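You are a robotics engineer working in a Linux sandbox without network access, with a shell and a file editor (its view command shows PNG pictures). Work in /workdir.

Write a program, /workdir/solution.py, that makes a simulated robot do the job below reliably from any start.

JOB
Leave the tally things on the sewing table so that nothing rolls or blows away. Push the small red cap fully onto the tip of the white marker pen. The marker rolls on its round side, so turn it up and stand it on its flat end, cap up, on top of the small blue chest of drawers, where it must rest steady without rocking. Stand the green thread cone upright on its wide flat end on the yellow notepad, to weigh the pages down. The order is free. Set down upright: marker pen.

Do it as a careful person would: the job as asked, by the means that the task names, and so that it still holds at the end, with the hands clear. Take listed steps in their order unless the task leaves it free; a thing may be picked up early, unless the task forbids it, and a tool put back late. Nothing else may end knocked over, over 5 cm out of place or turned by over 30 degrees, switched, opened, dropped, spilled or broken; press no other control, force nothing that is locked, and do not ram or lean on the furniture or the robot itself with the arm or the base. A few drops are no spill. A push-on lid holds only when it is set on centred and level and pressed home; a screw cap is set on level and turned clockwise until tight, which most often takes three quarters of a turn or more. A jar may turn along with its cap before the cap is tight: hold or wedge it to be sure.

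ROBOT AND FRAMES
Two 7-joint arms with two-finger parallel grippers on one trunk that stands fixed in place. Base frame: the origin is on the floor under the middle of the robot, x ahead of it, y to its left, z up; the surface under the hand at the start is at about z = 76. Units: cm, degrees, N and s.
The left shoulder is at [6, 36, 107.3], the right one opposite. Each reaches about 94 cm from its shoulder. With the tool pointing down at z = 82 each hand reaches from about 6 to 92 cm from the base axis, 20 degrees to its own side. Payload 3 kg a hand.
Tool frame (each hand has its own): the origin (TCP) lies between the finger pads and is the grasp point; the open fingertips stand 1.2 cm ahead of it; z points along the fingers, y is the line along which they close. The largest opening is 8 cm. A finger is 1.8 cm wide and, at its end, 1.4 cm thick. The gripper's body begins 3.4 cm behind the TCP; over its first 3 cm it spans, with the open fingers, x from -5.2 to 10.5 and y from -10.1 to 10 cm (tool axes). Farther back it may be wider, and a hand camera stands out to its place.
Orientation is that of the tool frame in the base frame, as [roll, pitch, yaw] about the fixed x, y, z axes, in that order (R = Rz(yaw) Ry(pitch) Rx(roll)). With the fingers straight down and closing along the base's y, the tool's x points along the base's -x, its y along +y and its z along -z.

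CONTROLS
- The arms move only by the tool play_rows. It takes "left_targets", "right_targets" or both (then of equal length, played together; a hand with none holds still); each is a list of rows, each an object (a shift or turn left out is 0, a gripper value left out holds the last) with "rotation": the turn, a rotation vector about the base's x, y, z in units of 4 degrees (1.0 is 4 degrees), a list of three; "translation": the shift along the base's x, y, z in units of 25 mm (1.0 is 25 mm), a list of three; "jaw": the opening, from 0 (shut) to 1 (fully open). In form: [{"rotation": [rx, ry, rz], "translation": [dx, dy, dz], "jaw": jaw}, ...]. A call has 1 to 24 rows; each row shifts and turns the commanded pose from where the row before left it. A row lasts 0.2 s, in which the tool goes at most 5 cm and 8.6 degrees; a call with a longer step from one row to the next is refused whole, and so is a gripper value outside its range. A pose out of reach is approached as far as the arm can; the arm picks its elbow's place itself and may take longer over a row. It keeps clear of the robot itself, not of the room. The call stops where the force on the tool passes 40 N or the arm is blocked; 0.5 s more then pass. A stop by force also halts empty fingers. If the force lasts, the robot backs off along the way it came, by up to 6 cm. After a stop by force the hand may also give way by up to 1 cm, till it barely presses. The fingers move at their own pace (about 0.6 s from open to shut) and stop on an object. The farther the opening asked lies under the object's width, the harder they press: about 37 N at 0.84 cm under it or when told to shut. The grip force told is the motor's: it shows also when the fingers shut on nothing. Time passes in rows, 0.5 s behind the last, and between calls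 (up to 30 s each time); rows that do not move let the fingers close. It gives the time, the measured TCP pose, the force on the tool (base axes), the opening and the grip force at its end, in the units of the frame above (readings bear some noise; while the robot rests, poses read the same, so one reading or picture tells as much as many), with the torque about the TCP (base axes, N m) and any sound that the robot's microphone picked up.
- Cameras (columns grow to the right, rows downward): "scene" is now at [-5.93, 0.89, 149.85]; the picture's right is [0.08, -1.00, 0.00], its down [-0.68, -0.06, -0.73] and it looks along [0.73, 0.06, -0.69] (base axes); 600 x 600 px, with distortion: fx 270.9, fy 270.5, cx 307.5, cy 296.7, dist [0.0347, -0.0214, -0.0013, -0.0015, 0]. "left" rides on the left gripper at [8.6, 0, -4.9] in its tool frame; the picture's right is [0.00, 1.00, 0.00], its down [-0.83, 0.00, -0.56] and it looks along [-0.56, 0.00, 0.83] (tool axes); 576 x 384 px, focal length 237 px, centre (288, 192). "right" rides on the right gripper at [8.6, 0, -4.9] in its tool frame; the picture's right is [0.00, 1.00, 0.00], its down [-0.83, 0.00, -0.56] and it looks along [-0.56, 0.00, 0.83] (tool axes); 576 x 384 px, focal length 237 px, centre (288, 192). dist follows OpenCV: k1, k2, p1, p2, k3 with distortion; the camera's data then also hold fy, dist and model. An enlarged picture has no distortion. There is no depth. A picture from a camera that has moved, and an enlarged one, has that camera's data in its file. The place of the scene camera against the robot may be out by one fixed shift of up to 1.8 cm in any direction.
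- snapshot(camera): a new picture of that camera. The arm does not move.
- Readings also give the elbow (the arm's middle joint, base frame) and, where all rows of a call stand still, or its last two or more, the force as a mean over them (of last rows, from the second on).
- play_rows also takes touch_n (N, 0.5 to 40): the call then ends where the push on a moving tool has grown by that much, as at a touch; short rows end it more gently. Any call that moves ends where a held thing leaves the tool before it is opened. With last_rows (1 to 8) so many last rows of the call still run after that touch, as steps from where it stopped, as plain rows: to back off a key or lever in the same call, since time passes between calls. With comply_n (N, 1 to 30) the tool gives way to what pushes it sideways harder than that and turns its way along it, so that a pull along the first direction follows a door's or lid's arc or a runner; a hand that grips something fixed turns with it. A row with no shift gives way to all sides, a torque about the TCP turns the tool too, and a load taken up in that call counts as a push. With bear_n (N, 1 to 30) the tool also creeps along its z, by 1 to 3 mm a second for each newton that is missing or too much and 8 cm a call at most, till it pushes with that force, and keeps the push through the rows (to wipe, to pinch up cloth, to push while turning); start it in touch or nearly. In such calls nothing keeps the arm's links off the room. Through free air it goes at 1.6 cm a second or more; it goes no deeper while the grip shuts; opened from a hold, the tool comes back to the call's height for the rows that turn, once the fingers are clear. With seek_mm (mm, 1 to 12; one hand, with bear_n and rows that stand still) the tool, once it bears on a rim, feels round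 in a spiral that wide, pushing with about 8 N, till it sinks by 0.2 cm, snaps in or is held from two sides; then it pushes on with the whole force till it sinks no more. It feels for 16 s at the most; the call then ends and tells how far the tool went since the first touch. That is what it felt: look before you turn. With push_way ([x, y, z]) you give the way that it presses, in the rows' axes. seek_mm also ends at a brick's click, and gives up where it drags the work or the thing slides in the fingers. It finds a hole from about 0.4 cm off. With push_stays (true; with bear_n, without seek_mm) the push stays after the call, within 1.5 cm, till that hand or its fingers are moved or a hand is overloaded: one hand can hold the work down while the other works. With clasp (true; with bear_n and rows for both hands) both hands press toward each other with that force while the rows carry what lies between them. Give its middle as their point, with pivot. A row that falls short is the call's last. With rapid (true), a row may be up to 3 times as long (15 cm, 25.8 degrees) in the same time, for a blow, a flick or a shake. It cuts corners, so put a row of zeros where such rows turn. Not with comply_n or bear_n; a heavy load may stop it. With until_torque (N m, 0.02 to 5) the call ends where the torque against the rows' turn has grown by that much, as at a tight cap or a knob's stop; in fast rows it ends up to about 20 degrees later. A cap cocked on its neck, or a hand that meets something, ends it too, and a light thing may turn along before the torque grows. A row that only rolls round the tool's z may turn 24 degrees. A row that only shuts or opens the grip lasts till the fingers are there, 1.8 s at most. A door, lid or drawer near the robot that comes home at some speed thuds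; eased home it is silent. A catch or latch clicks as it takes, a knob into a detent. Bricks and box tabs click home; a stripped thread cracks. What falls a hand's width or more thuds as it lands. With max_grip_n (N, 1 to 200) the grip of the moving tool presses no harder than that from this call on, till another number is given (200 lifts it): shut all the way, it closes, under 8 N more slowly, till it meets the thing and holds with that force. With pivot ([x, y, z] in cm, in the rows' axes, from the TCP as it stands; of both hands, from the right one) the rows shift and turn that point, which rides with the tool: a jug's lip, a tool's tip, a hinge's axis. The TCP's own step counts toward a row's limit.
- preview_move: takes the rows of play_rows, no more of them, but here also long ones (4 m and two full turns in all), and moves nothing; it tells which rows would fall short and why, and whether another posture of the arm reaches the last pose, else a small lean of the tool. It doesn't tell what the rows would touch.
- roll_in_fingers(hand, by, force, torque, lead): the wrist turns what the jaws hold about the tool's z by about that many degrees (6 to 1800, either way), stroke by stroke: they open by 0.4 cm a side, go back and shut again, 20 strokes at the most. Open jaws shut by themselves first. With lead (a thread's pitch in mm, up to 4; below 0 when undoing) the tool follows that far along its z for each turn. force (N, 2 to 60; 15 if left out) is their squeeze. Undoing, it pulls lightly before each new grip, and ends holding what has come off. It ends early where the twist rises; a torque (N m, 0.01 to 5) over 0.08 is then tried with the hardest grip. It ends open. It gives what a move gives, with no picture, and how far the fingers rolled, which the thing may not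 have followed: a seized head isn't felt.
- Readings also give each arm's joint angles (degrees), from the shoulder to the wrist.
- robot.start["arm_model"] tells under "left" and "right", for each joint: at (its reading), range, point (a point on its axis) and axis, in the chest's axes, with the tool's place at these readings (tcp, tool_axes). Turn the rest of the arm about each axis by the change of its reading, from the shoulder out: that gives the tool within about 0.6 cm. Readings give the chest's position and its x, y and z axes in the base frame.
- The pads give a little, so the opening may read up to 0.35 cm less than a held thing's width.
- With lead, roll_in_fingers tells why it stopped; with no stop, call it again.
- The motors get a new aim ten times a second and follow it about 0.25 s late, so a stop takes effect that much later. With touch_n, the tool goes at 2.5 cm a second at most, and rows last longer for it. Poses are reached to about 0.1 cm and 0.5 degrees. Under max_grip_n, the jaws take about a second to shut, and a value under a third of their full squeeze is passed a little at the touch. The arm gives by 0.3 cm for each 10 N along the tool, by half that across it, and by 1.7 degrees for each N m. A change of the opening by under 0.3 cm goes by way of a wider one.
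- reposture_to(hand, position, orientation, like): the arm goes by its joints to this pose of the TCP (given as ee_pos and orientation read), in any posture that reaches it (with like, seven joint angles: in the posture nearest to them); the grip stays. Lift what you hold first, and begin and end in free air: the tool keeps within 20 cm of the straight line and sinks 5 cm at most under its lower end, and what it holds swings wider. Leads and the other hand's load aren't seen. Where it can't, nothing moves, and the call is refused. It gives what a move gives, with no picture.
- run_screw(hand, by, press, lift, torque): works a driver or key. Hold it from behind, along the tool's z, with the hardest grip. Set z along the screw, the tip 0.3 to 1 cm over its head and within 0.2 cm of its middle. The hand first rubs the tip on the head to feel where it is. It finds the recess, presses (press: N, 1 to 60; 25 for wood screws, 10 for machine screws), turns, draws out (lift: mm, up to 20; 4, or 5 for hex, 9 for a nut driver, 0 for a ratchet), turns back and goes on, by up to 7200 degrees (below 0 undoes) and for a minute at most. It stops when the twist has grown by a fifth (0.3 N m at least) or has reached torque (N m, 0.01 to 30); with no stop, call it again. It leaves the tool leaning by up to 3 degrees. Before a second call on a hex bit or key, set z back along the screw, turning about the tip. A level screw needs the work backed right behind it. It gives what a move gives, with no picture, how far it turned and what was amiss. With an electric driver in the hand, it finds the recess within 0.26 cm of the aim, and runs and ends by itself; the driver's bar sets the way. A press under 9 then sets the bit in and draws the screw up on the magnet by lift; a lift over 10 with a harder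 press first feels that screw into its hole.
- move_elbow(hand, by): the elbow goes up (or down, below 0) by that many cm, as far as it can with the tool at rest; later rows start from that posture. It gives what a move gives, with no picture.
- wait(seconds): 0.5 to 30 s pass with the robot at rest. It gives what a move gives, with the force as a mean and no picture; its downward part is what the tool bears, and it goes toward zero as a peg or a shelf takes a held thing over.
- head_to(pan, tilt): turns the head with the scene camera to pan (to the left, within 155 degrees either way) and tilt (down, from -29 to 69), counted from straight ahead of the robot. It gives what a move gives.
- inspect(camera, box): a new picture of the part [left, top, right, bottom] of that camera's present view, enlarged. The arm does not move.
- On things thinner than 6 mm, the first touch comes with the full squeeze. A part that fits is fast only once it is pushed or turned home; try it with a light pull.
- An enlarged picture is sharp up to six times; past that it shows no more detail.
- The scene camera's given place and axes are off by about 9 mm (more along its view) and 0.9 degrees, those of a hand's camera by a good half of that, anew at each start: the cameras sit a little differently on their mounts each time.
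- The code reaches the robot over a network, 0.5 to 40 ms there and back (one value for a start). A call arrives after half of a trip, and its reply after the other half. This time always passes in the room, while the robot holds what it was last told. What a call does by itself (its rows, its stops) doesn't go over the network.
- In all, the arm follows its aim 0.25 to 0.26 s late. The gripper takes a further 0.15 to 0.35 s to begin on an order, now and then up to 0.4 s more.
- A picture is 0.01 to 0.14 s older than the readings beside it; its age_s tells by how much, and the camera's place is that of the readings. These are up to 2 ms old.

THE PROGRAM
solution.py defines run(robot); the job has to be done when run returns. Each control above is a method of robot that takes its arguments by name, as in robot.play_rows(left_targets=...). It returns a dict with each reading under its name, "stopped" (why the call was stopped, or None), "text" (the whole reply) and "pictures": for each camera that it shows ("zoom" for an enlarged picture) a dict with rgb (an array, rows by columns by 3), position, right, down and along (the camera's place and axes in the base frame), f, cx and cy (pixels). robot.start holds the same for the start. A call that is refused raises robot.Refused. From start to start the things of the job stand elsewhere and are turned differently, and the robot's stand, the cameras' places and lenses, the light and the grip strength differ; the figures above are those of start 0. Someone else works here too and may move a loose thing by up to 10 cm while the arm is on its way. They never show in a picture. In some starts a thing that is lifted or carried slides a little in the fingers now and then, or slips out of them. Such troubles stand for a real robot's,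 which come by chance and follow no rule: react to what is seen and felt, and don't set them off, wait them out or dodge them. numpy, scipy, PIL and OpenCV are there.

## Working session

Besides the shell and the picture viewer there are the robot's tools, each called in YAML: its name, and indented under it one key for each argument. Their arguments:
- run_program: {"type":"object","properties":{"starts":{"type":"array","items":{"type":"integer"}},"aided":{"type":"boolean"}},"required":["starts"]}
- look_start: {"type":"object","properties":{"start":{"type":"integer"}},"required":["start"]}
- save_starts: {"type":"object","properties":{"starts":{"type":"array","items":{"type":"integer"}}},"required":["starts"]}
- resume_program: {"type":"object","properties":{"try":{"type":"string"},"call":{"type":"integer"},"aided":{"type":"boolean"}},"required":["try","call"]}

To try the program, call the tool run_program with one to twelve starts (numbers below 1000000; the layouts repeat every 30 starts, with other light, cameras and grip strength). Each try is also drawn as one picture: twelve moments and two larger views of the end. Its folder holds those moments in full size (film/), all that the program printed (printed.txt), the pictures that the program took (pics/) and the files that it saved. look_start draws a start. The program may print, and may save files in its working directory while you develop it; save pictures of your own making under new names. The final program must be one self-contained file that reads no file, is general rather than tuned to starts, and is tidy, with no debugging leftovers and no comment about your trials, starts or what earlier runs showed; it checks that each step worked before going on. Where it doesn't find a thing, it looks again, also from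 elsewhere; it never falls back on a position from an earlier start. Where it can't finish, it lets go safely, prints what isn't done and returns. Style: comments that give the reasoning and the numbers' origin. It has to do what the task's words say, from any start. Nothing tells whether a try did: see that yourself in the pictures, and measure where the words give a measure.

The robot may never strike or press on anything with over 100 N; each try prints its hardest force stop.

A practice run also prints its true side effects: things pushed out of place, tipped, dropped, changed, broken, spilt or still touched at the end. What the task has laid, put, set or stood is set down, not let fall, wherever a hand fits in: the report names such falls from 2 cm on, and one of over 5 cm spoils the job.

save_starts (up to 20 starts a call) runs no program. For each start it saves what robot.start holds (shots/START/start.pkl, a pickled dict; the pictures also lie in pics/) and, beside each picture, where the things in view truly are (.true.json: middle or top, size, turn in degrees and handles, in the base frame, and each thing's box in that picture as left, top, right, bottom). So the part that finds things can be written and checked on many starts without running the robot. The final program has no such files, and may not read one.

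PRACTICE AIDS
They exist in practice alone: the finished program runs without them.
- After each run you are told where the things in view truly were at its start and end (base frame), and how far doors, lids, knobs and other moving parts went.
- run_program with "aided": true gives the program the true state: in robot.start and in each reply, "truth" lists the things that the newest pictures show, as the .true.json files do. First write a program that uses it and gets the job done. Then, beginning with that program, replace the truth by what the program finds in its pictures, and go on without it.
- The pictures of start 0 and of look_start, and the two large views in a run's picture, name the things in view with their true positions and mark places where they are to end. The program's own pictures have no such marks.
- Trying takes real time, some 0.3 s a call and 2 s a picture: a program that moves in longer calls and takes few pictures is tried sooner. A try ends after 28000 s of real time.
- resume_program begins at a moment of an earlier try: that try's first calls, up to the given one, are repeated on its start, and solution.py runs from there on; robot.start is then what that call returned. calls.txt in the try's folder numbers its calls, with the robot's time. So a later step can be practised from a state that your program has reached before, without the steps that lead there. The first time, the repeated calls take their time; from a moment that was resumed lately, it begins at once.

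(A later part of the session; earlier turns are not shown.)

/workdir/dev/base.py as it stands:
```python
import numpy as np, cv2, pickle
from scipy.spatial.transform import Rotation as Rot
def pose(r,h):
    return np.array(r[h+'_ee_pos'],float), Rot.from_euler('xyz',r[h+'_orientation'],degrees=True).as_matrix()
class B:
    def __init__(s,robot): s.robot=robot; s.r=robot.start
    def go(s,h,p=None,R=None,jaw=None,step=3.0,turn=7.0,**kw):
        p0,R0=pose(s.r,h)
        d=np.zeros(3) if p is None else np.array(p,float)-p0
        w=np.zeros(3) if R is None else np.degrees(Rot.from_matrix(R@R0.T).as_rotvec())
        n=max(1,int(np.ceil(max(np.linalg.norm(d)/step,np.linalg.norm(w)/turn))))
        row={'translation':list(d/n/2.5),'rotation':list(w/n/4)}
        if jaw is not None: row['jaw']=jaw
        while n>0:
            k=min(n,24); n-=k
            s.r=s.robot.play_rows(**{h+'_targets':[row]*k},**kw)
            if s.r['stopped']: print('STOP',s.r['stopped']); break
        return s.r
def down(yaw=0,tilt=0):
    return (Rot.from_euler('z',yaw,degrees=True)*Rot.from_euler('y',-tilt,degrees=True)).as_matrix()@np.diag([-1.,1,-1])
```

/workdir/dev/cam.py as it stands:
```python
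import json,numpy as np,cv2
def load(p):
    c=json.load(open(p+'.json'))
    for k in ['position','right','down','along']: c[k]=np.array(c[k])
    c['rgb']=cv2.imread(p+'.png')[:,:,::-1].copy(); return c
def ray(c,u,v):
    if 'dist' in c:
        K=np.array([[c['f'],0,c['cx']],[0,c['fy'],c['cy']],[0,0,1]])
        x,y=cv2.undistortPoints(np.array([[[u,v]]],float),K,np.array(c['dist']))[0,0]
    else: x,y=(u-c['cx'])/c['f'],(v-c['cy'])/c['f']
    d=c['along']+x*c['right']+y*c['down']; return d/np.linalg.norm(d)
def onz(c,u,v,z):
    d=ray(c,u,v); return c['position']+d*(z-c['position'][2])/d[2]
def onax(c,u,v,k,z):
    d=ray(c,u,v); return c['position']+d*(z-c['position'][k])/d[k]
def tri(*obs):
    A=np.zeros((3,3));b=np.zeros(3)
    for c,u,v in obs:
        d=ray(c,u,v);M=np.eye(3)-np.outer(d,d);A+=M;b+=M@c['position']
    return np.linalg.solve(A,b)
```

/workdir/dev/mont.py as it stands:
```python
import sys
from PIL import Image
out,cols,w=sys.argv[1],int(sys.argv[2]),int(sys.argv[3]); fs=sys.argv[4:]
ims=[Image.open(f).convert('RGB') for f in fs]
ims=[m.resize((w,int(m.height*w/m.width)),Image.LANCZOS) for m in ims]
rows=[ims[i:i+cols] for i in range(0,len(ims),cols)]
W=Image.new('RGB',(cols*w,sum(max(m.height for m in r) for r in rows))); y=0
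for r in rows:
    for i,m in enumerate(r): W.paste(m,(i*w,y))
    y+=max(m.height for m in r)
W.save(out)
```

resume_program:
  try: "006_start0"
  call: 41
  aided: true

```text
start 0: the program ran to its end; ended at 329 s after 195 calls; force stops 0; side effects: marker/cap is still touched; picture: runs/013_start0/film.png
truly, at the start (base frame, cm): marker pen middle [61.9, 25.9, 76.9], turned 124.0 degrees; small parts chest middle [79.3, 28.1, 82.1], turned -99.0 degrees; green thread cone middle [54.9, -26.2, 82.0], turned -90.0 degrees; tally pad middle [77.0, -28.2, 76.4], turned 179.0 degrees; red thread cone middle [73.5, -9.0, 89.0], turned 180.0 degrees; marker cap middle [58.0, 14.8, 78.3], turned 180.0 degrees; upper parts drawer middle [79.2, 27.3, 83.7], slid to 0.0 (shut 0.0, open 11.0); lower parts drawer middle [79.2, 27.3, 77.9], slid to 0.0 (shut 0.0, open 11.0); handwheel middle [88.3, 14.5, 96.2], turned to 0.0 degrees (shut 0.0, open 360.0); stitch length dial middle [96.5, 20.6, 92.8], turned to -15.0 degrees (shut -105.0, open 105.0)
truly, at the end (base frame, cm): marker pen middle [77.4, 28.8, 94.3], turned -101.0 degrees; small parts chest middle [79.3, 28.1, 82.1], turned -99.0 degrees; green thread cone middle [54.9, -26.2, 82.0], turned -90.0 degrees; tally pad middle [77.0, -28.2, 76.4], turned 179.0 degrees; marker cap middle [77.4, 28.6, 99.3], turned -180.0 degrees; upper parts drawer middle [79.2, 27.3, 83.7], slid to 0.0 (shut 0.0, open 11.0); handwheel middle [88.3, 14.5, 96.2], turned to 0.0 degrees (shut 0.0, open 360.0); speed dial middle [93.9, 18.5, 103.7], turned to 0.0 degrees (shut -90.0, open 90.0); stitch length dial middle [96.5, 20.6, 92.8], turned to -15.0 degrees (shut -105.0, open 105.0);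 lower parts drawer middle [79.2, 27.3, 77.9], slid to 0.0 (shut 0.0, open 11.0); bobbin winder latch middle [93.3, 11.9, 102.0], turned to -35.0 degrees (shut -35.0, open 10.0); red thread cone middle [73.5, -9.0, 89.0], turned 180.0 degrees; reverse lever middle [96.3, 21.0, 86.8], turned to -0.0 degrees (shut 0.0, open 25.0); binding strip middle [107.7, 16.0, 76.3]; binding strip middle [108.7, 17.4, 76.3]; binding strip middle [110.5, 16.0, 76.6]
truly, parts that move: upper parts drawer slides from 0 (shut) to 110 (open) mm: 0 at the start, 0 to 0 on the way, 0 at the end; lower parts drawer slides from 0 (shut) to 110 (open) mm: 0 at the start, 0 to 0 on the way, 0 at the end; handwheel turns from 0 (shut) to 360 (open) degrees: 0 at the start, 0 to 0 on the way, 0 at the end; stitch length dial turns from -105 (shut) to 105 (open) degrees: -15 at the start, -15 to -15 on the way, -15 at the end; speed dial turns from -90 (shut) to 90 (open) degrees: 0 at the start, 0 to 0 on the way, 0 at the end; bobbin winder latch turns from -35 (shut) to 10 (open) degrees: -35 at the start, -35 to -35 on the way, -35 at the end; reverse lever turns from 0 (shut) to 25 (open) degrees: -0 at the start, -0 to -0 on the way, -0 at the end
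77.5, 28.7, 94.3] u0.00 v-0.01 h0.41 t0|u0.07 v-0.02 h-0.03 t1|u0.07 v-0.01 h0.05 t0|u-0.26 v0.00 h0.06 t1|u-0.27 v0.00 h-0.15 t1|u-0.34 v-0.06 h-0.31 t1|u-0.29 v-0.06 h-0.43 t1|u-0.12 v-0.05 h-0.71 t2
0 -0.08 True [77.4, 28.7, 94.3] u-0.08 v-0.01 h0.38 t0|u0.20 v-0.03 h-0.05 t1|u0.21 v-0.15 h0.05 t1|u-0.23 v0.04 h-0.06 t1|u-0.23 v0.01 h-0.15 t2|u-0.20 v-0.01 h-0.33 t4|u-0.13 v-0.06 h-0.41 t4|u-0.10 v-0.02 h-0.77 t0
0.1 0.12 False [77.4, 28.7, 94.3] u-0.10 v-0.05 h0.37 t0|u0.20 v-0.02 h0.08 t1|u0.17 v-0.04 h0.18 t1|u-0.14 v-0.00 h0.19 t0|u-0.12 v-0.01 h0.16 t0|u-0.21 v0.02 h0.12 t0|u-0.16 v-0.01 h0.05 t0|u-0.02 v-0.04 h0.01 t0
-0.1 -0.12 False [77.4, 28.7, 94.3] u-0.03 v0.02 h0.40 t0|u0.06 v-0.02 h0.18 t0|u0.05 v0.00 h0.26 t0|u-0.35 v0.02 h0.30 t0|u-0.35 v0.02 h0.27 t0|u-0.29 v-0.04 h0.19 t0|u-0.24 v0.06 h0.08 t0|u-0.14 v0.01 h-0.00 t0
0.2 0 True [77.3, 28.7, 94.3] u-0.18 v-0.00 h0.32 t0|u0.24 v0.02 h-0.02 t2|u0.15 v0.05 h0.01 t1|u-0.22 v0.02 h0.10 t0|u-0.20 v-0.09 h-0.21 t1|u-0.16 v0.06 h-0.34 t6|u-0.15 v0.03 h-0.49 t4|u-0.07 v-0.02 h-0.80 t1
0 0 True [77.4, 28.8, 94.3] u-0.09 v0.05 h0.30 t0|u0.14 v-0.05 h-0.12 t2|u0.13 v-0.06 h-0.01 t4|u-0.18 v-0.03 h-0.00 t5|u-0.25 v-0.02 h-0.19 t6|u-0.32 v0.01 h-0.42 t8|u-0.20 v-0.00 h-0.64 t6|u-0.06 v-0.04 h-0.92 t1
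0 0 True [77.5, 28.8, 94.3] u-0.00 v0.07 h0.40 t0|u0.20 v-0.05 h-0.05 t1|u0.20 v-0.05 h-0.05 t1|u-0.27 v-0.04 h-0.01 t2|u-0.26 v-0.06 h-0.14 t1|u-0.29 v-0.10 h-0.29 t1|u-0.15 v0.01 h-0.48 t2|u-0.06 v0.03 h-0.73 t1
touch u-0.07 v-0.09 h-2.36 t1 [-0.7, 0.0, -0.2] [] [94.3, 99.5]
down u-0.06 v-0.09 h-2.37 t1 [0.5, 0.5, 2.7] [] [94.3, 99.5]
down u-0.07 v-0.07 h-2.39 t1 [0.2, 0.1, 5.1] [] [94.3, 99.4]
down u-0.08 v-0.09 h-2.40 t1 [0.0, 0.7, 6.5] [] [94.3, 99.4]
down u-0.14 v-0.12 h-2.44 t1 [1.0, -0.1, 9.6] [] [94.3, 99.4]
down u-0.10 v-0.13 h-2.50 t1 [0.2, 0.7, 10.0] ['heard: snap'] [94.3, 99.3]
down u-0.12 v-0.14 h-2.50 t1 [0.3, 1.5, 13.3] [] [94.3, 99.3]
down u-0.14 v-0.17 h-2.50 t1 [-1.5, 0.6, 14.6] [] [94.3, 99.3]
down u-0.14 v-0.17 h-2.53 t1 [-0.6, 0.2, 17.5] [] [94.3, 99.3]
down u-0.13 v-0.16 h-2.53 t1 [-0.5, -0.1, 17.5] [] [94.3, 99.3]
down u-0.17 v-0.15 h-2.53 t1 [-0.7, 0.4, 20.7] [] [94.3, 99.3]
down u-0.16 v-0.16 h-2.53 t1 [-0.8, 0.3, 22.6] [] [94.3, 99.3]
down u-0.18 v-0.18 h-2.54 t1 [-0.4, 0.2, 23.9] [] [94.3, 99.3]
down u-0.19 v-0.20 h-2.54 t1 [-0.9, 1.1, 25.6] [] [94.3, 99.3]
down u-0.22 v-0.21 h-2.54 t1 [-1.1, 1.1, 28.8] [] [94.3, 99.3]
up u-0.03 v-0.05 h-2.49 t0 [0.4, -0.3, 0.6] [] [94.3, 99.3]
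```

```bash
cd /workdir; head -4 runs/013_start0/printed.txt; python3 dev/mont.py pics/m.png 2 576 $(ls runs/013_start0/pics/*zoom.png | head -1) runs/013_start0/film/11*.png
```

```text
0 0 True [77.2, 28.2, 94.3] u0.05 v0.03 h0.35 t0|u0.14 v-0.03 h-0.04 t1|u0.13 v-0.06 h0.04 t1|u-0.31 v0.01 h0.01 t1|u-0.25 v0.03 h-0.19 t0|u-0.29 v-0.05 h-0.28 t3|u-0.25 v-0.00 h-0.48 t3|u-0.10 v-0.05 h-0.81 t1
0.1 0 True [77.2, 28.4, 94.3] u0.08 v-0.11 h0.37 t0|u0.17 v0.05 h-0.04 t1|u0.15 v0.05 h0.06 t1|u-0.23 v0.09 h-0.00 t1|u-0.27 v0.08 h-0.17 t1|u-0.20 v0.09 h-0.30 t2|u-0.20 v0.16 h-0.49 t2|u-0.17 v0.06 h-0.83 t1
-0.1 0 True [77.3, 28.6, 94.3] u-0.05 v-0.09 h0.38 t0|u0.21 v0.06 h-0.05 t0|u0.22 v0.07 h0.04 t0|u-0.19 v0.07 h0.05 t2|u-0.19 v0.11 h-0.13 t1|u-0.19 v0.07 h-0.26 t1|u-0.18 v0.09 h-0.49 t1|u-0.02 v0.09 h-0.64 t0
0 0.08 True [77.5, 28.7, 94.3] u0.00 v-0.01 h0.41 t0|u0.07 v-0.02 h-0.03 t1|u0.07 v-0.01 h0.05 t0|u-0.26 v0.00 h0.06 t1|u-0.27 v0.00 h-0.15 t1|u-0.34 v-0.06 h-0.31 t1|u-0.29 v-0.06 h-0.43 t1|u-0.12 v-0.05 h-0.71 t2
```

View /workdir/pics/m.png

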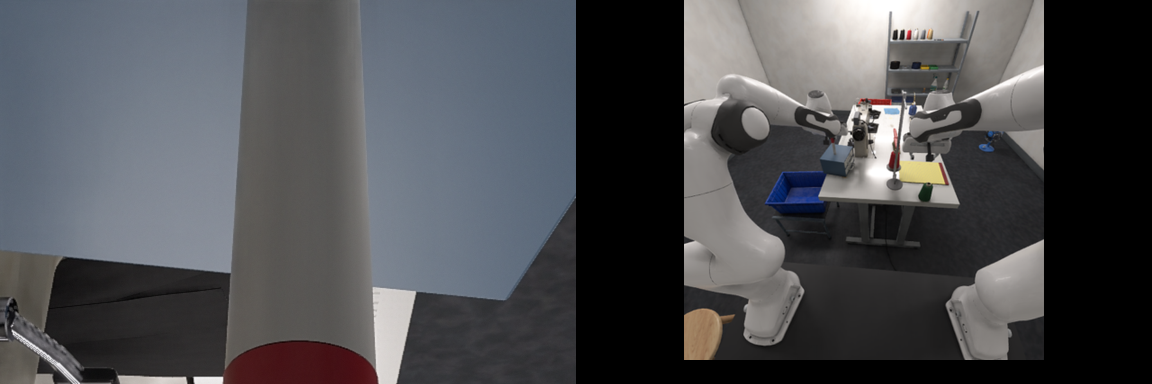

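```bash
cd /workdir; cat dev/base.py > solution.py; cat >> solution.py <<'E'
def run(robot):
    b=B(robot)
    def zoom(h,P,k):
        c=robot.snapshot(camera=h)['pictures'][h]; d=np.array(P)-c['position']; z=d@c['along']
        u,v=c['cx']+c['f']*(d@c['right'])/z,c['cy']+c['f']*(d@c['down'])/z
        w,hh=288/k,192/k; u=np.clip(u,w,576-w); v=np.clip(v,hh,384-hh)
        robot.inspect(camera=h,box=[int(u-w),int(v-hh),int(u+w),int(v+hh)])
    cap=np.array([58,14.8,78.3]); cone=np.array([54.9,-26.2,82])
    for yaw,tilt,dist in [(0,0,12),(-40,10,14),(40,10,14),(0,30,12)]:
        R=down(yaw,tilt); b.go('left',cap-R[:,2]*dist,R); zoom('left',cap,3)
    b.go('left',[52,26,90],down(30,10)); zoom('left',[58,23,77],4)
    b.go('left',[55,40,110],down(0,0)); b.go('left',[88,50,108],down(-70,50)); robot.snapshot(camera='left')
    b.go('left',[60,50,108],down(-40,50)); robot.snapshot(camera='left')
    b.go('left',[42,10,108],down(0,0))
    for yaw,tilt,dist in [(0,0,16),(-40,10,16),(40,10,16),(0,40,14)]:
        R=down(yaw,tilt); b.go('right',cone-R[:,2]*dist+[0,0,3],R); zoom('right',cone,1.5)
    b.go('right',[45,-40,115],down(30,30)); b.go('right',[62,-45,122],down(75,100)); robot.snapshot(camera='right')
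    b.go('right',[45,-25,122],down(45,100)); robot.snapshot(camera='right')
    b.go('right',[42,-22,118],down(90,80)); robot.snapshot(camera='right')
    b.go('left',None,down(-90,0)); robot.snapshot(camera='right')
E
```

```text
(no output)
```

run_program:
  starts: [0]

```text
start 0: the program ran to its end; ended at 46 s after 42 calls; force stops 0; side effects: none; picture: runs/014_start0/film.png
truly, at the start (base frame, cm): marker pen middle [61.9, 25.9, 76.9], turned 124.0 degrees; small parts chest middle [79.3, 28.1, 82.1], turned -99.0 degrees; green thread cone middle [54.9, -26.2, 82.0], turned -90.0 degrees; tally pad middle [77.0, -28.2, 76.4], turned 179.0 degrees; red thread cone middle [73.5, -9.0, 89.0], turned 180.0 degrees; marker cap middle [58.0, 14.8, 78.3], turned 180.0 degrees; upper parts drawer middle [79.2, 27.3, 83.7], slid to 0.0 (shut 0.0, open 11.0); lower parts drawer middle [79.2, 27.3, 77.9], slid to 0.0 (shut 0.0, open 11.0); handwheel middle [88.3, 14.5, 96.2], turned to 0.0 degrees (shut 0.0, open 360.0); stitch length dial middle [96.5, 20.6, 92.8], turned to -15.0 degrees (shut -105.0, open 105.0)
truly, at the end (base frame, cm): marker pen middle [61.9, 25.9, 76.9], turned 124.0 degrees; small parts chest middle [79.3, 28.1, 82.1], turned -99.0 degrees; green thread cone middle [54.9, -26.2, 82.0], turned -90.0 degrees; tally pad middle [77.0, -28.2, 76.4], turned 179.0 degrees; marker cap middle [58.0, 14.8, 78.3], turned 180.0 degrees; red thread cone middle [73.5, -9.0, 89.0], turned 180.0 degrees
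truly, parts that move: upper parts drawer slides from 0 (shut) to 110 (open) mm: 0 at the start, 0 to 0 on the way, 0 at the end; lower parts drawer slides from 0 (shut) to 110 (open) mm: 0 at the start, 0 to 0 on the way, 0 at the end; handwheel turns from 0 (shut) to 360 (open) degrees: 0 at the start, 0 to 0 on the way, 0 at the end; stitch length dial turns from -105 (shut) to 105 (open) degrees: -15 at the start, -15 to -15 on the way, -15 at the end; reverse lever turns from 0 (shut) to 25 (open) degrees: -0 at the start, -0 to -0 on the way, -0 at the end; speed dial turns from -90 (shut) to 90 (open) degrees: 0 at the start, 0 to 0 on the way, 0 at the end; counter reset button slides from 0 (shut) to 3 (open) mm: -0 at the start, -0 to -0 on the way, -0 at the end; stitch button slides from 0 (shut) to 3 (open) mm: -0 at the start, -0 to -0 on the way, -0 at the end
```

```bash
cd /workdir; ls runs/014_start0/pics | grep png | tr '\n' ' '; P=runs/014_start0/pics; python3 dev/mont.py pics/m.png 3 576 $(ls $P/*left.png | tail -2) $(ls $P/*zoom.png | tail -1) $(ls $P/*right.png | tail -4) $(ls $P/*zoom.png | sed -n '2p;5p')
```

```text
000_left.png 000_right.png 000_scene.png 002_left.png 003_zoom.png 005_left.png 006_zoom.png 009_left.png 010_zoom.png 012_left.png 013_zoom.png 015_left.png 016_zoom.png 020_left.png 023_left.png 026_right.png 027_zoom.png 030_right.png 031_zoom.png 033_right.png 034_zoom.png 037_right.png 038_zoom.png 042_right.png 044_right.png 046_right.png 049_right.png 
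```

View /workdir/pics/m.png

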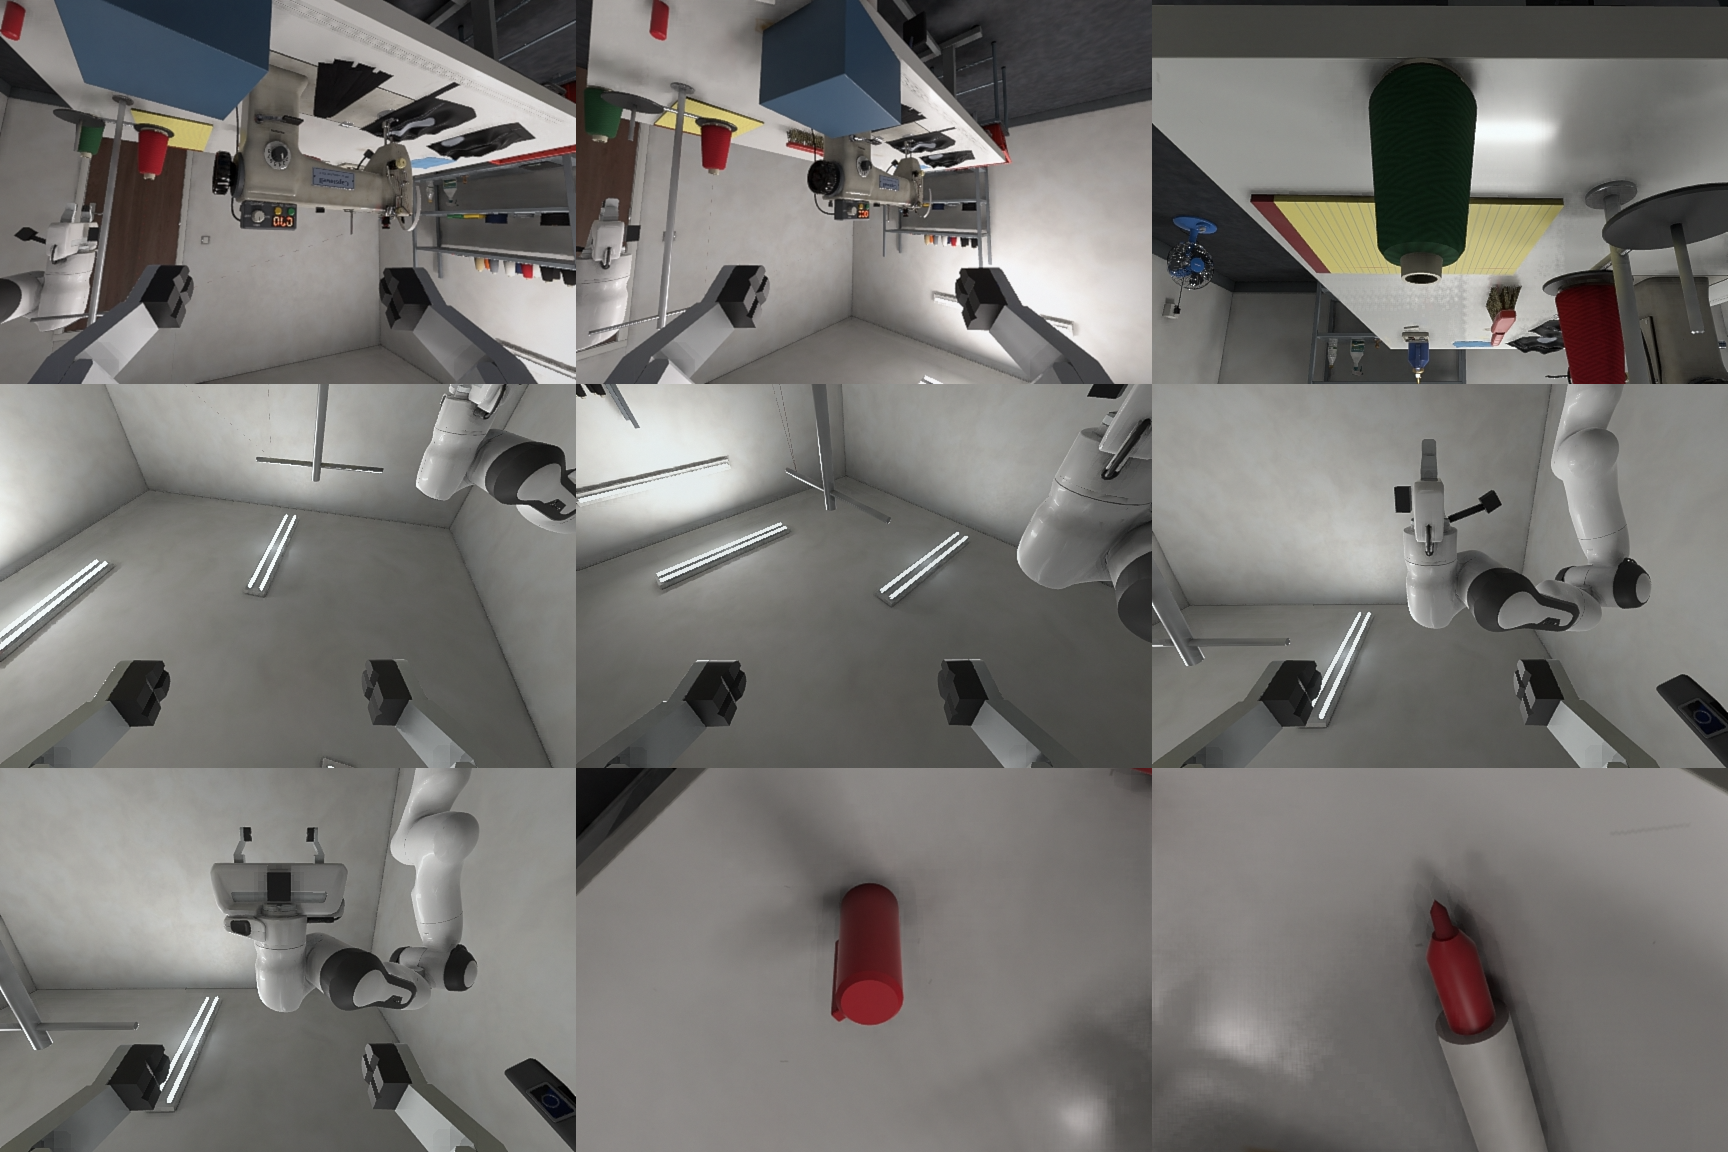

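```bash
cd /workdir/dev; cat > t.py <<'E'
from cam import *
import pickle
np.set_printoptions(precision=1,suppress=True)
P='../runs/014_start0/pics/'
a,b,c,d=[load(P+n+'_right') for n in ['042','044','046','049']]; l1,l2=load(P+'020_left'),load(P+'023_left')
print('pole top',tri((a,316,96),(b,255,127)),'bar near',tri((a,383,86),(b,314,137),(c,138,258)),'far',tri((a,257,75),(b,210,86)))
print('pin top',onax(l2,55,140,1,-9),'pole base',onz(l1,122,99,76.3),onz(l2,106,87,76.3))
for n,uv in dict(wheel_top=(218,196),wheel_bot=(220,152),box1=(241,229),box2=(296,229),col_foot=(240,80),col=(245,150),arm_top=(300,205),spin=(351,233),head=(415,230)).items(): print(n,onax(l1,*uv,1,14.5),onax(l1,*uv,1,19))
for n,uv in dict(wheel_top=(246,197),box1=(262,219),box2=(296,219)).items(): print(n,onax(l2,*uv,1,14.5))
T=np.array([42,10,108])
print('side'); 
for n,uv in dict(tip=(277,55),blk1=(242,103),blk2=(258,128),h1=(264,97),h2=(291,97),cam1=(341,107),cam2=(350,120),cam3=(334,129),cam4=(326,115),l7=(253,145),l7b=(305,145),top=(277,245),l6=(256,215)).items(): print(n,onax(c,*uv,1,10)-T,end='; ')
print('\nfront')
for n,uv in dict(f1=(240,60),f2=(251,60),f3=(235,85),b1=(211,97),b2=(346,97),b3=(218,145),b4=(343,150),blk=(267,105),blk2=(290,133),c=(224,165),l7=(257,175),l7b=(305,175)).items(): print(n,onax(d,*uv,1,10)-T,end='; ')
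z=load(P+'038_zoom'); print()
for n,uv in dict(baseL=(217,107),baseR=(324,107),topL=(225,245),topR=(316,245),tubeL=(250,275),tubeR=(290,275)).items(): print(n,onax(z,*uv,0,54.9),end='; ')
L=load('../start0/pics/000_left');R=load('../start0/pics/000_right')
print('\ncorners',onz(L,320,84,76),onz(R,68,64,76),onz(L,303,300,76),onz(l2,429,163,76))
print('pad',[onz(R,*uv,76.8) for uv in [(129,171),(143,172),(326,177)]])
# colours
def proj(c,X):
    d=np.array(X)-c['position'];z=d@c['along'];return int(c['cx']+c['f']*(d@c['right'])/z),int(c['cy']+c['f']*(d@c['down'])/z)
for s in [0,1,3,6,8,13,16,19,25,28]:
    c=pickle.load(open(f'../shots/{s}/start.pkl','rb'))['pictures']['left']; th={t['name']:t for t in json.load(open(f'../shots/{s}/pics/000_left.true.json'))['things']}
    cap=np.array(th['marker cap']['centre']); ch=np.array(th['small parts chest']['centre'])
    def px(X):
        u,v=proj(c,X); return np.median(c['rgb'][max(v-1,0):v+2,u-1:u+2].reshape(-1,3),0).astype(int)
    print(s,'table',px(cap+[-3,5,-2.3]),'floor',c['rgb'][5:15,380:400].mean((0,1)).astype(int),'cap',px(cap),'top',px(ch+[-3,3,6.1]),'side',px(ch+[-8,0,1]))
E
python3 t.py
```

```text
pole top [ 66.6 -10.  128.8] bar near [ 56.8  -9.4 126.4] far [ 76.6 -10.2 126.1]
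pin top [58.5 -9.  89.5] pole base [66.5 -6.5 76.3] [65.4 -6.5 76.3]
wheel_top [ 87.4  14.5 100. ] [ 86.9  19.  100.5]
wheel_bot [87.2 14.5 92. ] [86.7 19.  93.3]
box1 [ 91.8  14.5 105.7] [ 90.8  19.  105.6]
box2 [102.9  14.5 105.5] [100.7  19.  105.4]
col_foot [90.  14.5 77. ] [89.2 19.  79.9]
col [91.8 14.5 90.9] [90.8 19.  92.3]
arm_top [103.6  14.5 100.6] [101.4  19.  101.1]
spin [116.4  14.5 106.1] [112.8  19.  106. ]
head [136.6  14.5 105.1] [130.9  19.  105.1]
wheel_top [ 88.   14.5 100.3]
box1 [ 93.1  14.5 105.4]
box2 [106.4  14.5 105.5]
side
tip [ 1.1  0.  -1.5]; blk1 [6.5 0.  4.9]; blk2 [4.3 0.  8.6]; h1 [3.2 0.  4.1]; h2 [-0.9  0.   4. ]; cam1 [-8.6  0.   5.5]; cam2 [-10.2   0.    7.4]; cam3 [-7.8  0.   8.8]; cam4 [-6.4  0.   6.6]; l7 [ 5.3  0.  11.3]; l7b [-3.2  0.  11.3]; top [ 1.7  0.  31.3]; l6 [ 5.5  0.  24.5]; 
front
f1 [ 6.4 -0.  -0.8]; f2 [ 4.8 -0.  -0.8]; f3 [ 7.4 -0.   2.4]; b1 [11.1 -0.   4.1]; b2 [-9.2 -0.   4. ]; b3 [11.  -0.  11.3]; b4 [-9.5 -0.  12.2]; blk [ 2.8 -0.   5.2]; blk2 [-0.8 -0.   9.4]; c [10.4 -0.  14.7]; l7 [ 4.9 -0.  16.6]; l7b [-3.4 -0.  16.6]; 
baseL [ 54.9 -30.7  76.7]; baseR [ 54.9 -23.9  76.7]; topL [ 54.9 -29.8  86.2]; topR [ 54.9 -24.6  86.2]; tubeL [ 54.9 -28.3  88. ]; tubeR [ 54.9 -26.1  88. ]; 
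corners [51.5 35.1 76. ] [ 52.  -46.4  76. ] [100.7  34.7  76. ] [199.4  34.   76. ]
pad [array([ 66.1, -44. ,  76.8]), array([ 66.3, -42. ,  76.8]), array([ 67.2, -14.3,  76.8])]
0 table [176 172 169] floor [39 38 39] cap [111  36  38] top [155 161 173] side [36 46 54]
1 table [189 194 201] floor [39 41 45] cap [121  35  43] top [ 69  91 117] side [132 138 140]
3 table [199 201 208] floor [42 43 47] cap [122  41  47] top [123 139 161] side [43 57 73]
6 table [169 166 160] floor [32 32 33] cap [79 28 29] top [ 92 102 115] side [32 43 52]
8 table [184 180 178] floor [34 33 35] cap [98 50 50] top [119 129 143] side [40 49 58]
13 table [170 172 179] floor [38 40 44] cap [91 59 62] top [ 72  90 115] side [30 35 42]
16 table [197 197 198] floor [42 43 46] cap [119  69  70] top [139 152 169] side [49 51 51]
19 table [204 210 213] floor [43 45 49] cap [106  44  47] top [121 144 169] side [42 56 70]
25 table [209 209 215] floor [44 45 49] cap [118  40  47] top [149 165 190] side [107 109 109]
28 table [178 177 173] floor [38 38 39] cap [89 35 36] top [ 89 102 117] side [38 50 60]
```

```bash
mkdir -p /workdir/src; cd /workdir/src; cat > a_head.py <<'E'
"""Cap the marker, stand it on the chest of drawers, and stand the green cone on the notepad.

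One hand stands the marker on the chest and then pushes the cap onto it from above, so the job
also works where only one arm reaches that side of the table.  Things are found by fitting their
outlines to the pictures; every move is first played on a model of the arm and checked against a
model of the table.  Units: cm, degrees, N.  A pose is a 4 x 4 matrix in the base frame.
"""
import itertools

import cv2
import numpy as np
from scipy.ndimage import map_coordinates
from scipy.optimize import least_squares
from scipy.spatial.transform import Rotation

TABLE_Z = 76.0                      # given with the robot
TABLE_WIDTH = 80.0                  # this and all sizes below are measured in the cameras' pictures
CHEST_SIZE = (16.0, 18.0, 12.2)     # the drawers pull out along the first of these
PAD_SIZE = (21.0, 27.5, 0.8)        # the yellow page, without its red binding
BARREL_TOP, NECK_TOP = 8.7, 11.27   # marker: heights of the two steps over its flat end
UP = np.array([0.0, 0.0, 1.0])


class Setback(Exception):
    """A step went wrong in a way that a fresh look and another try may mend."""


# ---------------------------------------------------------------- geometry

def unit(v):
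    return np.asarray(v, float) / np.linalg.norm(v)


def level(heading):
    """The horizontal unit vector of a heading."""
    return np.array([np.cos(np.radians(heading)), np.sin(np.radians(heading)), 0.0])


def heading_of(v):
    return float(np.degrees(np.arctan2(v[1], v[0])))


def angle_between(a, b):
    return float(np.degrees(np.arccos(np.clip(unit(a) @ unit(b), -1, 1))))


def make_pose(position=(0, 0, 0), turn=(0, 0, 0)):
    """The pose at a position, turned by a rotation vector."""
    pose = np.eye(4)
    pose[:3, :3] = Rotation.from_rotvec(turn, degrees=True).as_matrix()
    pose[:3, 3] = position
    return pose


def shifted(pose, by):
    return make_pose(by) @ pose


def turned(pose, turn, about):
    return make_pose(about, turn) @ make_pose(-np.asarray(about)) @ pose


def apply(pose, points):
    return np.asarray(points, float) @ pose[:3, :3].T + pose[:3, 3]


def tool_pose(position, heading, tilt):
    """Fingers down and camera behind, then tilted so that the fingers point towards the heading."""
    down = make_pose(turn=(0, 180 - tilt, 0))
    return make_pose(position, heading * UP) @ down


# ---------------------------------------------------------------- the things' shapes

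def lathe(*profile):
    """Points round a convex turned part, from its (height, radius) pairs."""
    a = np.linspace(0, 2 * np.pi, 40, endpoint=False)
    return np.vstack([np.c_[r * np.cos(a), r * np.sin(a), np.full_like(a, z)] for z, r in profile])


def cuboid(size, foot=(0, 0, 0)):
    corners = itertools.product((-0.5, 0.5), (-0.5, 0.5), (0, 1))
    return np.array(list(corners)) * size + foot


class Shape:
    """A thing in its own frame: the origin under its foot, z upwards when it stands.

    Only its coloured convex parts are listed, since white does not show against the table.
    """

    def __init__(self, name, colour, parts, length=0.0, radius=0.0, grip_at=0.0, grip_width=0.0,
                 slant=0.0):
        self.name, self.colour, self.parts = name, colour, parts
        self.length, self.radius = length, radius
        self.grip_at, self.grip_width = grip_at, grip_width
        self.slant = slant          # how far the axis dips when the thing lies on its side
        points = np.vstack(parts)
        self.middle = UP * (points[:, 2].min() + points[:, 2].max()) / 2
        self.reach = np.linalg.norm(points - self.middle, axis=1).max()

    def resting(self, place, floor, heading, lying):
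        """The pose on a level floor with the coloured middle over a place."""
        pose = make_pose(turn=heading * UP)
        if lying:
            pose = pose @ make_pose(turn=(0, 90 + self.slant, 0))
        foot_z = floor + (self.radius if lying else 0.0)
        offset = apply(pose, self.middle)
        return shifted(pose, (place[0] - offset[0], place[1] - offset[1], foot_z))


MARKER = Shape("marker", "red",
               [lathe((BARREL_TOP, 0.6), (10.9, 0.6), (NECK_TOP, 0.33)),
                lathe((NECK_TOP, 0.2), (11.9, 0.2), (12.2, 0.02))],
               length=12.2, radius=0.9, grip_at=6.2, grip_width=1.8)
CAP = Shape("cap", "red", [lathe((0, 0.9), (4.7, 0.9)), cuboid((0.45, 0.45, 3.4), (1.075, 0, 1.1))],
            length=4.7, radius=0.9, grip_at=3.5, grip_width=1.8)
CONE = Shape("cone", "green", [lathe((0.2, 3.4), (9.9, 2.6), (10.4, 2.2))],
             length=12.0, radius=3.4, grip_at=8.8, grip_width=5.4, slant=4.7)
CHEST = Shape("chest", "blue", [cuboid(CHEST_SIZE)])
PAD = Shape("pad", "yellow", [cuboid(PAD_SIZE)])


E
cat > b_vision.py <<'E'
# ---------------------------------------------------------------- pictures

class Camera:
    """What is learnt about one camera: its colour cast and how it sits on its mount."""

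    def __init__(self, picture):
        # The brighter half of any wide view is table, wall and robot, all of them neutral grey.
        pixels = picture["rgb"].reshape(-1, 3).astype(float)
        bright = pixels[(pixels.min(1) > np.median(pixels.min(1))) & (pixels.max(1) < 250)]
        self.gain = np.median(bright.mean(1, keepdims=True) / bright, axis=0)
        self.mount = np.zeros(6)    # shift and turn from the reported pose, in the camera's axes
        self.calibrated = False


class View:
    """A picture without distortion and colour cast, and the camera that took it."""

    def __init__(self, picture, camera):
        self.camera, self.f = camera, picture["f"]
        self.centre = np.array([picture["cx"], picture["cy"]]) - 0.5    # to whole-pixel indices
        rgb = np.ascontiguousarray(picture["rgb"])
        if "dist" in picture:
            matrix = np.array([[self.f, 0, self.centre[0]], [0, self.f, self.centre[1]], [0, 0, 1]])
            rgb = cv2.undistort(rgb, matrix, np.asarray(picture["dist"], float))
        self.rgb = cv2.GaussianBlur(rgb * camera.gain, (0, 0), 0.8)
        self.size = np.array(rgb.shape[1::-1])
        self.reported = np.eye(4)
        self.reported[:3] = np.transpose([picture[k] for k in ("right", "down", "along", "position")])
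        self.masks = {}

    def pose(self):
        return self.reported @ make_pose(self.camera.mount[:3], self.camera.mount[3:])

    def project(self, points):
        """Pixels and depths of points; what lies behind the lens lands far outside the picture."""
        pose = self.pose()
        local = (np.asarray(points, float) - pose[:3, 3]) @ pose[:3, :3]
        depth = np.maximum(local[..., 2], 0.5)
        return self.centre + self.f * local[..., :2] / depth[..., None], depth

    def shows(self, pixels):
        return np.all((pixels >= 0) & (pixels <= self.size - 1), axis=-1)

    def at_height(self, pixel, z):
        """Where a pixel's ray meets a level, or None if it does not."""
        pose = self.pose()
        ray = pose[:3, :3] @ np.append((pixel - self.centre) / self.f, 1)
        along = (z - pose[2, 3]) / ray[2]
        return pose[:3, 3] + along * ray if along > 0 else None

    def mask(self, colour):
        """Colours are told by ratios of the channels, which shade leaves alone.

        The limits lie about midway between a thing under glare and its nearest look-alike: the
        brown door and the stain for red and yellow, the floor and the vivid crate for blue.
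        """
        if colour not in self.masks:
            r, g, b = np.moveaxis(self.rgb, 2, 0)
            if colour == "red":
                mask = (r - g > 0.12 * (r + g) + 3) & (b > g - 0.07 * r) & (r - b > 0.6 * (r - g))
            elif colour == "green":
                mask = (g - r > 0.1 * (g + r) + 2) & (g - b > 0.3 * (g - r))
            elif colour == "yellow":
                mask = (g - b > 0.08 * (g + b) + 4) & (abs(r - g) < 0.45 * (g - b))
            else:
                mask = (b - r > 0.035 * (b + r) + 4) & (b < 2.6 * r) & (g - r > 0.25 * (b - r))
            kernel = np.ones((3, 3), np.uint8)
            mask = cv2.morphologyEx(mask.astype(np.uint8), cv2.MORPH_CLOSE, kernel)
            self.masks[colour] = cv2.morphologyEx(mask, cv2.MORPH_OPEN, kernel)
        return self.masks[colour]

    def blobs(self, colour):
        """Centre and area of each patch of a colour, the largest first."""
        _, _, stats, centres = cv2.connectedComponentsWithStats(self.mask(colour))
        return sorted(zip(centres[1:], stats[1:, cv2.CC_STAT_AREA]), key=lambda blob: -blob[1])[:12]

    def hulls(self, shape, pose):
        """The outline of each part of a thing, as a convex polygon of pixels."""
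        for part in shape.parts:
            pixels = self.project(apply(pose, part))[0]
            yield pixels[cv2.convexHull(pixels.astype(np.float32), returnPoints=False)[:, 0]]

    def drawn(self, shape, pose):
        mask = np.zeros(self.rgb.shape[:2], np.uint8)
        for hull in self.hulls(shape, pose):
            cv2.fillConvexPoly(mask, np.rint(hull * 16).astype(np.int32), 1, shift=4)
        return mask

    def patch(self, shape, pose, slack):
        """The patches of a thing's colour that it would touch at a pose, within some cm."""
        _, depth = self.project(apply(pose, shape.middle))
        away = cv2.distanceTransform(1 - self.drawn(shape, pose), cv2.DIST_L2, 3)
        _, labels = cv2.connectedComponents(self.mask(shape.colour))
        touched = np.unique(labels[away <= slack * self.f / depth])
        return np.isin(labels, touched[touched > 0]).astype(np.uint8)

    def overlap(self, shape, pose):
        """Intersection over union of a thing's outline and the patch under it: 1 is a match."""
        drawn, patch = self.drawn(shape, pose), self.patch(shape, pose, 0)
        return (drawn & patch).sum() / max((drawn | patch).sum(), 1)

    def edge(self, patch):
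        """Up to 160 points of a patch's outline, each moved to the steepest change of colour.

        A threshold alone would misplace the edge by a pixel against light or dark ground, which
        matters where distance is judged from width.
        """
        contours, _ = cv2.findContours(patch, cv2.RETR_EXTERNAL, cv2.CHAIN_APPROX_NONE)
        if not contours:
            return np.zeros((0, 2))
        points = np.vstack([c[:, 0] for c in contours])
        points = points[np.all((points > 3) & (points < self.size - 4), axis=1)]
        points = points[::len(points) // 160 + 1]
        slope_v, slope_u = np.gradient(cv2.GaussianBlur(patch.astype(float), (0, 0), 2))
        normals = np.c_[slope_u[points[:, 1], points[:, 0]], slope_v[points[:, 1], points[:, 0]]]
        normals /= np.linalg.norm(normals, axis=1, keepdims=True) + 1e-9
        steps = np.arange(-4, 4.1, 0.5)
        line = points[:, None] + steps[:, None] * normals[:, None]
        colours = np.stack([map_coordinates(self.rgb[..., c], (line[..., 1], line[..., 0]), order=1,
                                            mode="nearest") for c in range(3)], axis=-1)
        change = np.linalg.norm(np.gradient(colours, axis=1), axis=-1)
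        weight = np.maximum(change - 0.6 * change.max(1, keepdims=True), 1e-9)
        return points + normals * (weight @ steps / weight.sum(1))[:, None]

    def misses(self, shape, pose, points):
        """How many pixels each point lies outside a thing's outline."""
        distances = []
        for hull in self.hulls(shape, pose):
            sides = np.roll(hull, -1, axis=0) - hull
            normals = sides[:, ::-1] * (1, -1) / (np.linalg.norm(sides, axis=1, keepdims=True) + 1e-9)
            distances.append((points @ normals.T - (hull * normals).sum(1)).max(1))
        return np.min(distances, axis=0)


# How far a fit may change a pose: shift along x, y, z; turn about x, y, z; spin about its own axis.
ON_SURFACE = (5, 5, 0, 0, 0, 60, 0)
ROLLING = (5, 5, 0, 0, 0, 60, 90)
UPRIGHT = (2, 2, 1, 0, 0, 0, 0)
IN_HAND = (1, 1, 1, 5, 5, 5, 30)
MOUNT_SPREAD = (0.35, 0.35, 0.35, 0.35, 0.35, 0.35)     # the stated 5 mm and 0.5 degrees, per axis


def fit(shape, pose, views, freedom, slack=1.0, calibrate=False):
    """The pose near a guess whose outline suits the views best, and the worst view's overlap.

    With calibrate, the mount of the camera that took the views is fitted along with it.
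    """
    edges = [view.edge(view.patch(shape, pose, slack)) for view in views]
    if min(len(edge) for edge in edges) < 12:
        return pose, 0.0
    free = np.flatnonzero(freedom)
    spread = np.r_[np.take(freedom, free), MOUNT_SPREAD if calibrate else ()]
    middle = apply(pose, shape.middle)

    def changed(x):
        change = np.zeros(7)
        change[free] = x[:len(free)]
        if calibrate:
            views[0].camera.mount = x[len(free):].copy()
        return shifted(turned(pose, change[3:6], middle), change[:3]) @ make_pose(turn=change[6] * UP)

    def residuals(x, tolerance):
        candidate = changed(x * spread)
        miss = np.concatenate([v.misses(shape, candidate, e) for v, e in zip(views, edges)])
        # Edges made by whatever hides part of the thing are outliers: the Cauchy loss drops them.
        return np.r_[np.sign(miss) * tolerance * np.sqrt(np.log1p((miss / tolerance) ** 2)), 2 * x]

    x = np.zeros(len(spread))
    for tolerance in (12.0, 3.0, 1.0):
        x = least_squares(residuals, x, args=(tolerance,), ftol=1e-4, max_nfev=25).x
    pose = changed(x * spread)
    return pose, min(view.overlap(shape, pose) for view in views)


def fit_resting(shape, place, floor, views, slack=1.0):
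    """The best way for a thing to stand or lie near a place, and its overlap."""
    tries = [(False, heading) for heading in {CAP: (0, 90, 180, 270), CHEST: (0, 45, 90, 135),
                                              PAD: (0, 45, 90, 135)}.get(shape, (0,))]
    if shape.radius:
        tries += [(True, heading) for heading in range(0, 360, 60)]
    found = []
    for lying, heading in tries:
        guess = shape.resting(place, floor, heading, lying)
        if lying and shape is CAP:      # a lying cap rolls until its clip is down at one side
            found += [fit(shape, guess @ make_pose(turn=spin * UP), views, ROLLING, slack)
                      for spin in (-70, 70)]
        else:
            found.append(fit(shape, guess, views, ON_SURFACE, slack))
    return max(found, key=lambda result: result[1])


def find_table(views, covers, weights):
    """The table's frame: origin in the middle of its near edge, x into the table.

    The views are laid flat on the table's level, bright counting for the table and dark (the
    floor) against it; a pattern of the near edge and both sides is then slid and turned over that.
    """
    half = 150
    xs = np.arange(-half, half + 1.0)
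    grid = np.stack([*np.meshgrid(xs, xs), np.full((len(xs), len(xs)), TABLE_Z)], axis=-1)
    evidence = np.zeros(grid.shape[:2], np.float32)
    for view, cover, weight in zip(views, covers, weights):
        pixels, depth = view.project(grid)
        u, v = np.moveaxis(np.clip(np.rint(pixels), 0, view.size - 1).astype(int), -1, 0)
        seen = view.shows(pixels) & (depth > 5) & (cover[v, u] == 0)
        light = view.rgb.min(2)[v, u]
        if seen.any():
            white = np.percentile(light[seen], 90)
            evidence += weight * seen * np.clip((light / white - 0.47) * 8, -1, 1)
    band, depth, side = 4, 50, int(TABLE_WIDTH / 2)
    pattern = -np.ones((2 * (side + band), depth + band), np.float32)
    pattern[band:-band, band:] = 1
    pattern[2 * band:-2 * band, 2 * band:] = 0
    origin = np.array([band - 0.5, band + side - 0.5])

    def match(yaw):
        matrix = cv2.getRotationMatrix2D((half, half), yaw, 1)
        scores = cv2.matchTemplate(cv2.warpAffine(evidence, matrix, evidence.shape), pattern, cv2.TM_CCORR)
        scores[:, :half] = scores[:, half + 90:] = 0    # the near edge is ahead and within reach
        _, score, _, corner = cv2.minMaxLoc(scores)
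        return score, yaw, np.array(corner) + origin - half

    rough = max(match(yaw) for yaw in range(-100, 101, 2))[1]
    _, yaw, place = max(match(yaw) for yaw in rough + np.arange(-2, 2.1, 0.5))
    return make_pose(turn=yaw * UP) @ make_pose((*place, TABLE_Z))


E
cd /workdir; cat > dev/tv.py <<'E'
import sys,json,pickle,time,glob
exec(open('src/a_head.py').read()+open('src/b_vision.py').read())
np.set_printoptions(precision=2,suppress=True,linewidth=200)
def truth(s):
    th={}
    for c in ['scene','left','right']:
        for t in json.load(open(f'shots/{s}/pics/000_{c}.true.json'))['things']: th[t['name']]=t
    return th
def views(s):
    st=pickle.load(open(f'shots/{s}/start.pkl','rb'))
    return st,{k:View(p,Camera(p)) for k,p in st['pictures'].items()}
def loadv(p,cam):
    c=json.load(open(p+'.json')); c['rgb']=cv2.imread(p+'.png')[:,:,::-1].copy()
    return View(c,cam or Camera(c))
def overlay(v):
    im=v.rgb.copy()*.6
    for c,col in dict(red=(255,0,255),green=(0,255,0),yellow=(255,200,0),blue=(0,200,255)).items(): im[v.mask(c)>0]=im[v.mask(c)>0]*.6+np.array(col)*.5
    return np.clip(im,0,255).astype(np.uint8)
E
cat > dev/t1.py <<'E'
exec(open('dev/tv.py').read())
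ims=[]
for s in range(30):
    st,V=views(s); th=truth(s); t0=time.time()
    cov=[]
    for k,v in V.items():
        m=np.zeros(v.rgb.shape[:2],np.uint8)
        if k!='scene': m[255:]=1
        cov.append(m)
    T=find_table(list(V.values()),cov,[.5 if k=='scene' else 1 for k in V])
    print(s,apply(np.linalg.inv(T),th['marker cap']['centre'])[:2],heading_of(T[:3,0]).__round__(1),end=' | ')
    if s in (0,3,5,8,12,14,16,22,26):
        ims.append(np.hstack([overlay(V['left']),overlay(V['right']),cv2.resize(overlay(V['scene'])[100:420,150:470],(384,384))]))
cv2.imwrite('pics/m.png',cv2.resize(np.vstack(ims[:6]),None,fx=.8,fy=.8)[:,:,::-1])
E
python3 dev/t1.py
```

```text
0 [ 6.5 21.3] 0.0 | 1 [ 5.5 19.3] 0.0 | 2 [ 6.5 19.3] 0.0 | 3 [ 6.5 20.3] 0.0 | 4 [ 6.5 19.3] 0.0 | 5 [ 6.5 20.3] 0.0 | 6 [ 6.5 20.3] 0.0 | 7 [ 5.23 20.31] -1.0 | 8 [ 6.5 20.3] 0.0 | 9 [ 6.5 21.3] 0.0 | 10 [ 6.5 20.3] 0.0 | 11 [ 6.5 20.3] 0.0 | 12 [ 7.5 19.3] 0.0 | 13 [ 5.5 19.3] 0.0 | 14 [ 5.55 19.32] 45.0 | 15 [ 6.5 19.3] 0.0 | 16 [ 6.5 20.3] 0.0 | 17 [ 6.5 20.3] 0.0 | 18 [ 6.5 20.3] 0.0 | 19 [ 7.5 19.3] 0.0 | 20 [ 6.5 20.3] 0.0 | 21 [ 6.5 20.3] 0.0 | 22 [ 5.5 21.3] 0.0 | 23 [ 6.5 20.3] 0.0 | 24 [ 5.5 19.3] 0.0 | 25 [ 7.5 20.3] 0.0 | 26 [ 6.5 19.3] 0.0 | 27 [ 6.5 19.3] 0.0 | 28 [ 6.5 19.3] 0.0 | 29 [ 6.5 19.3] 0.0 | 
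```

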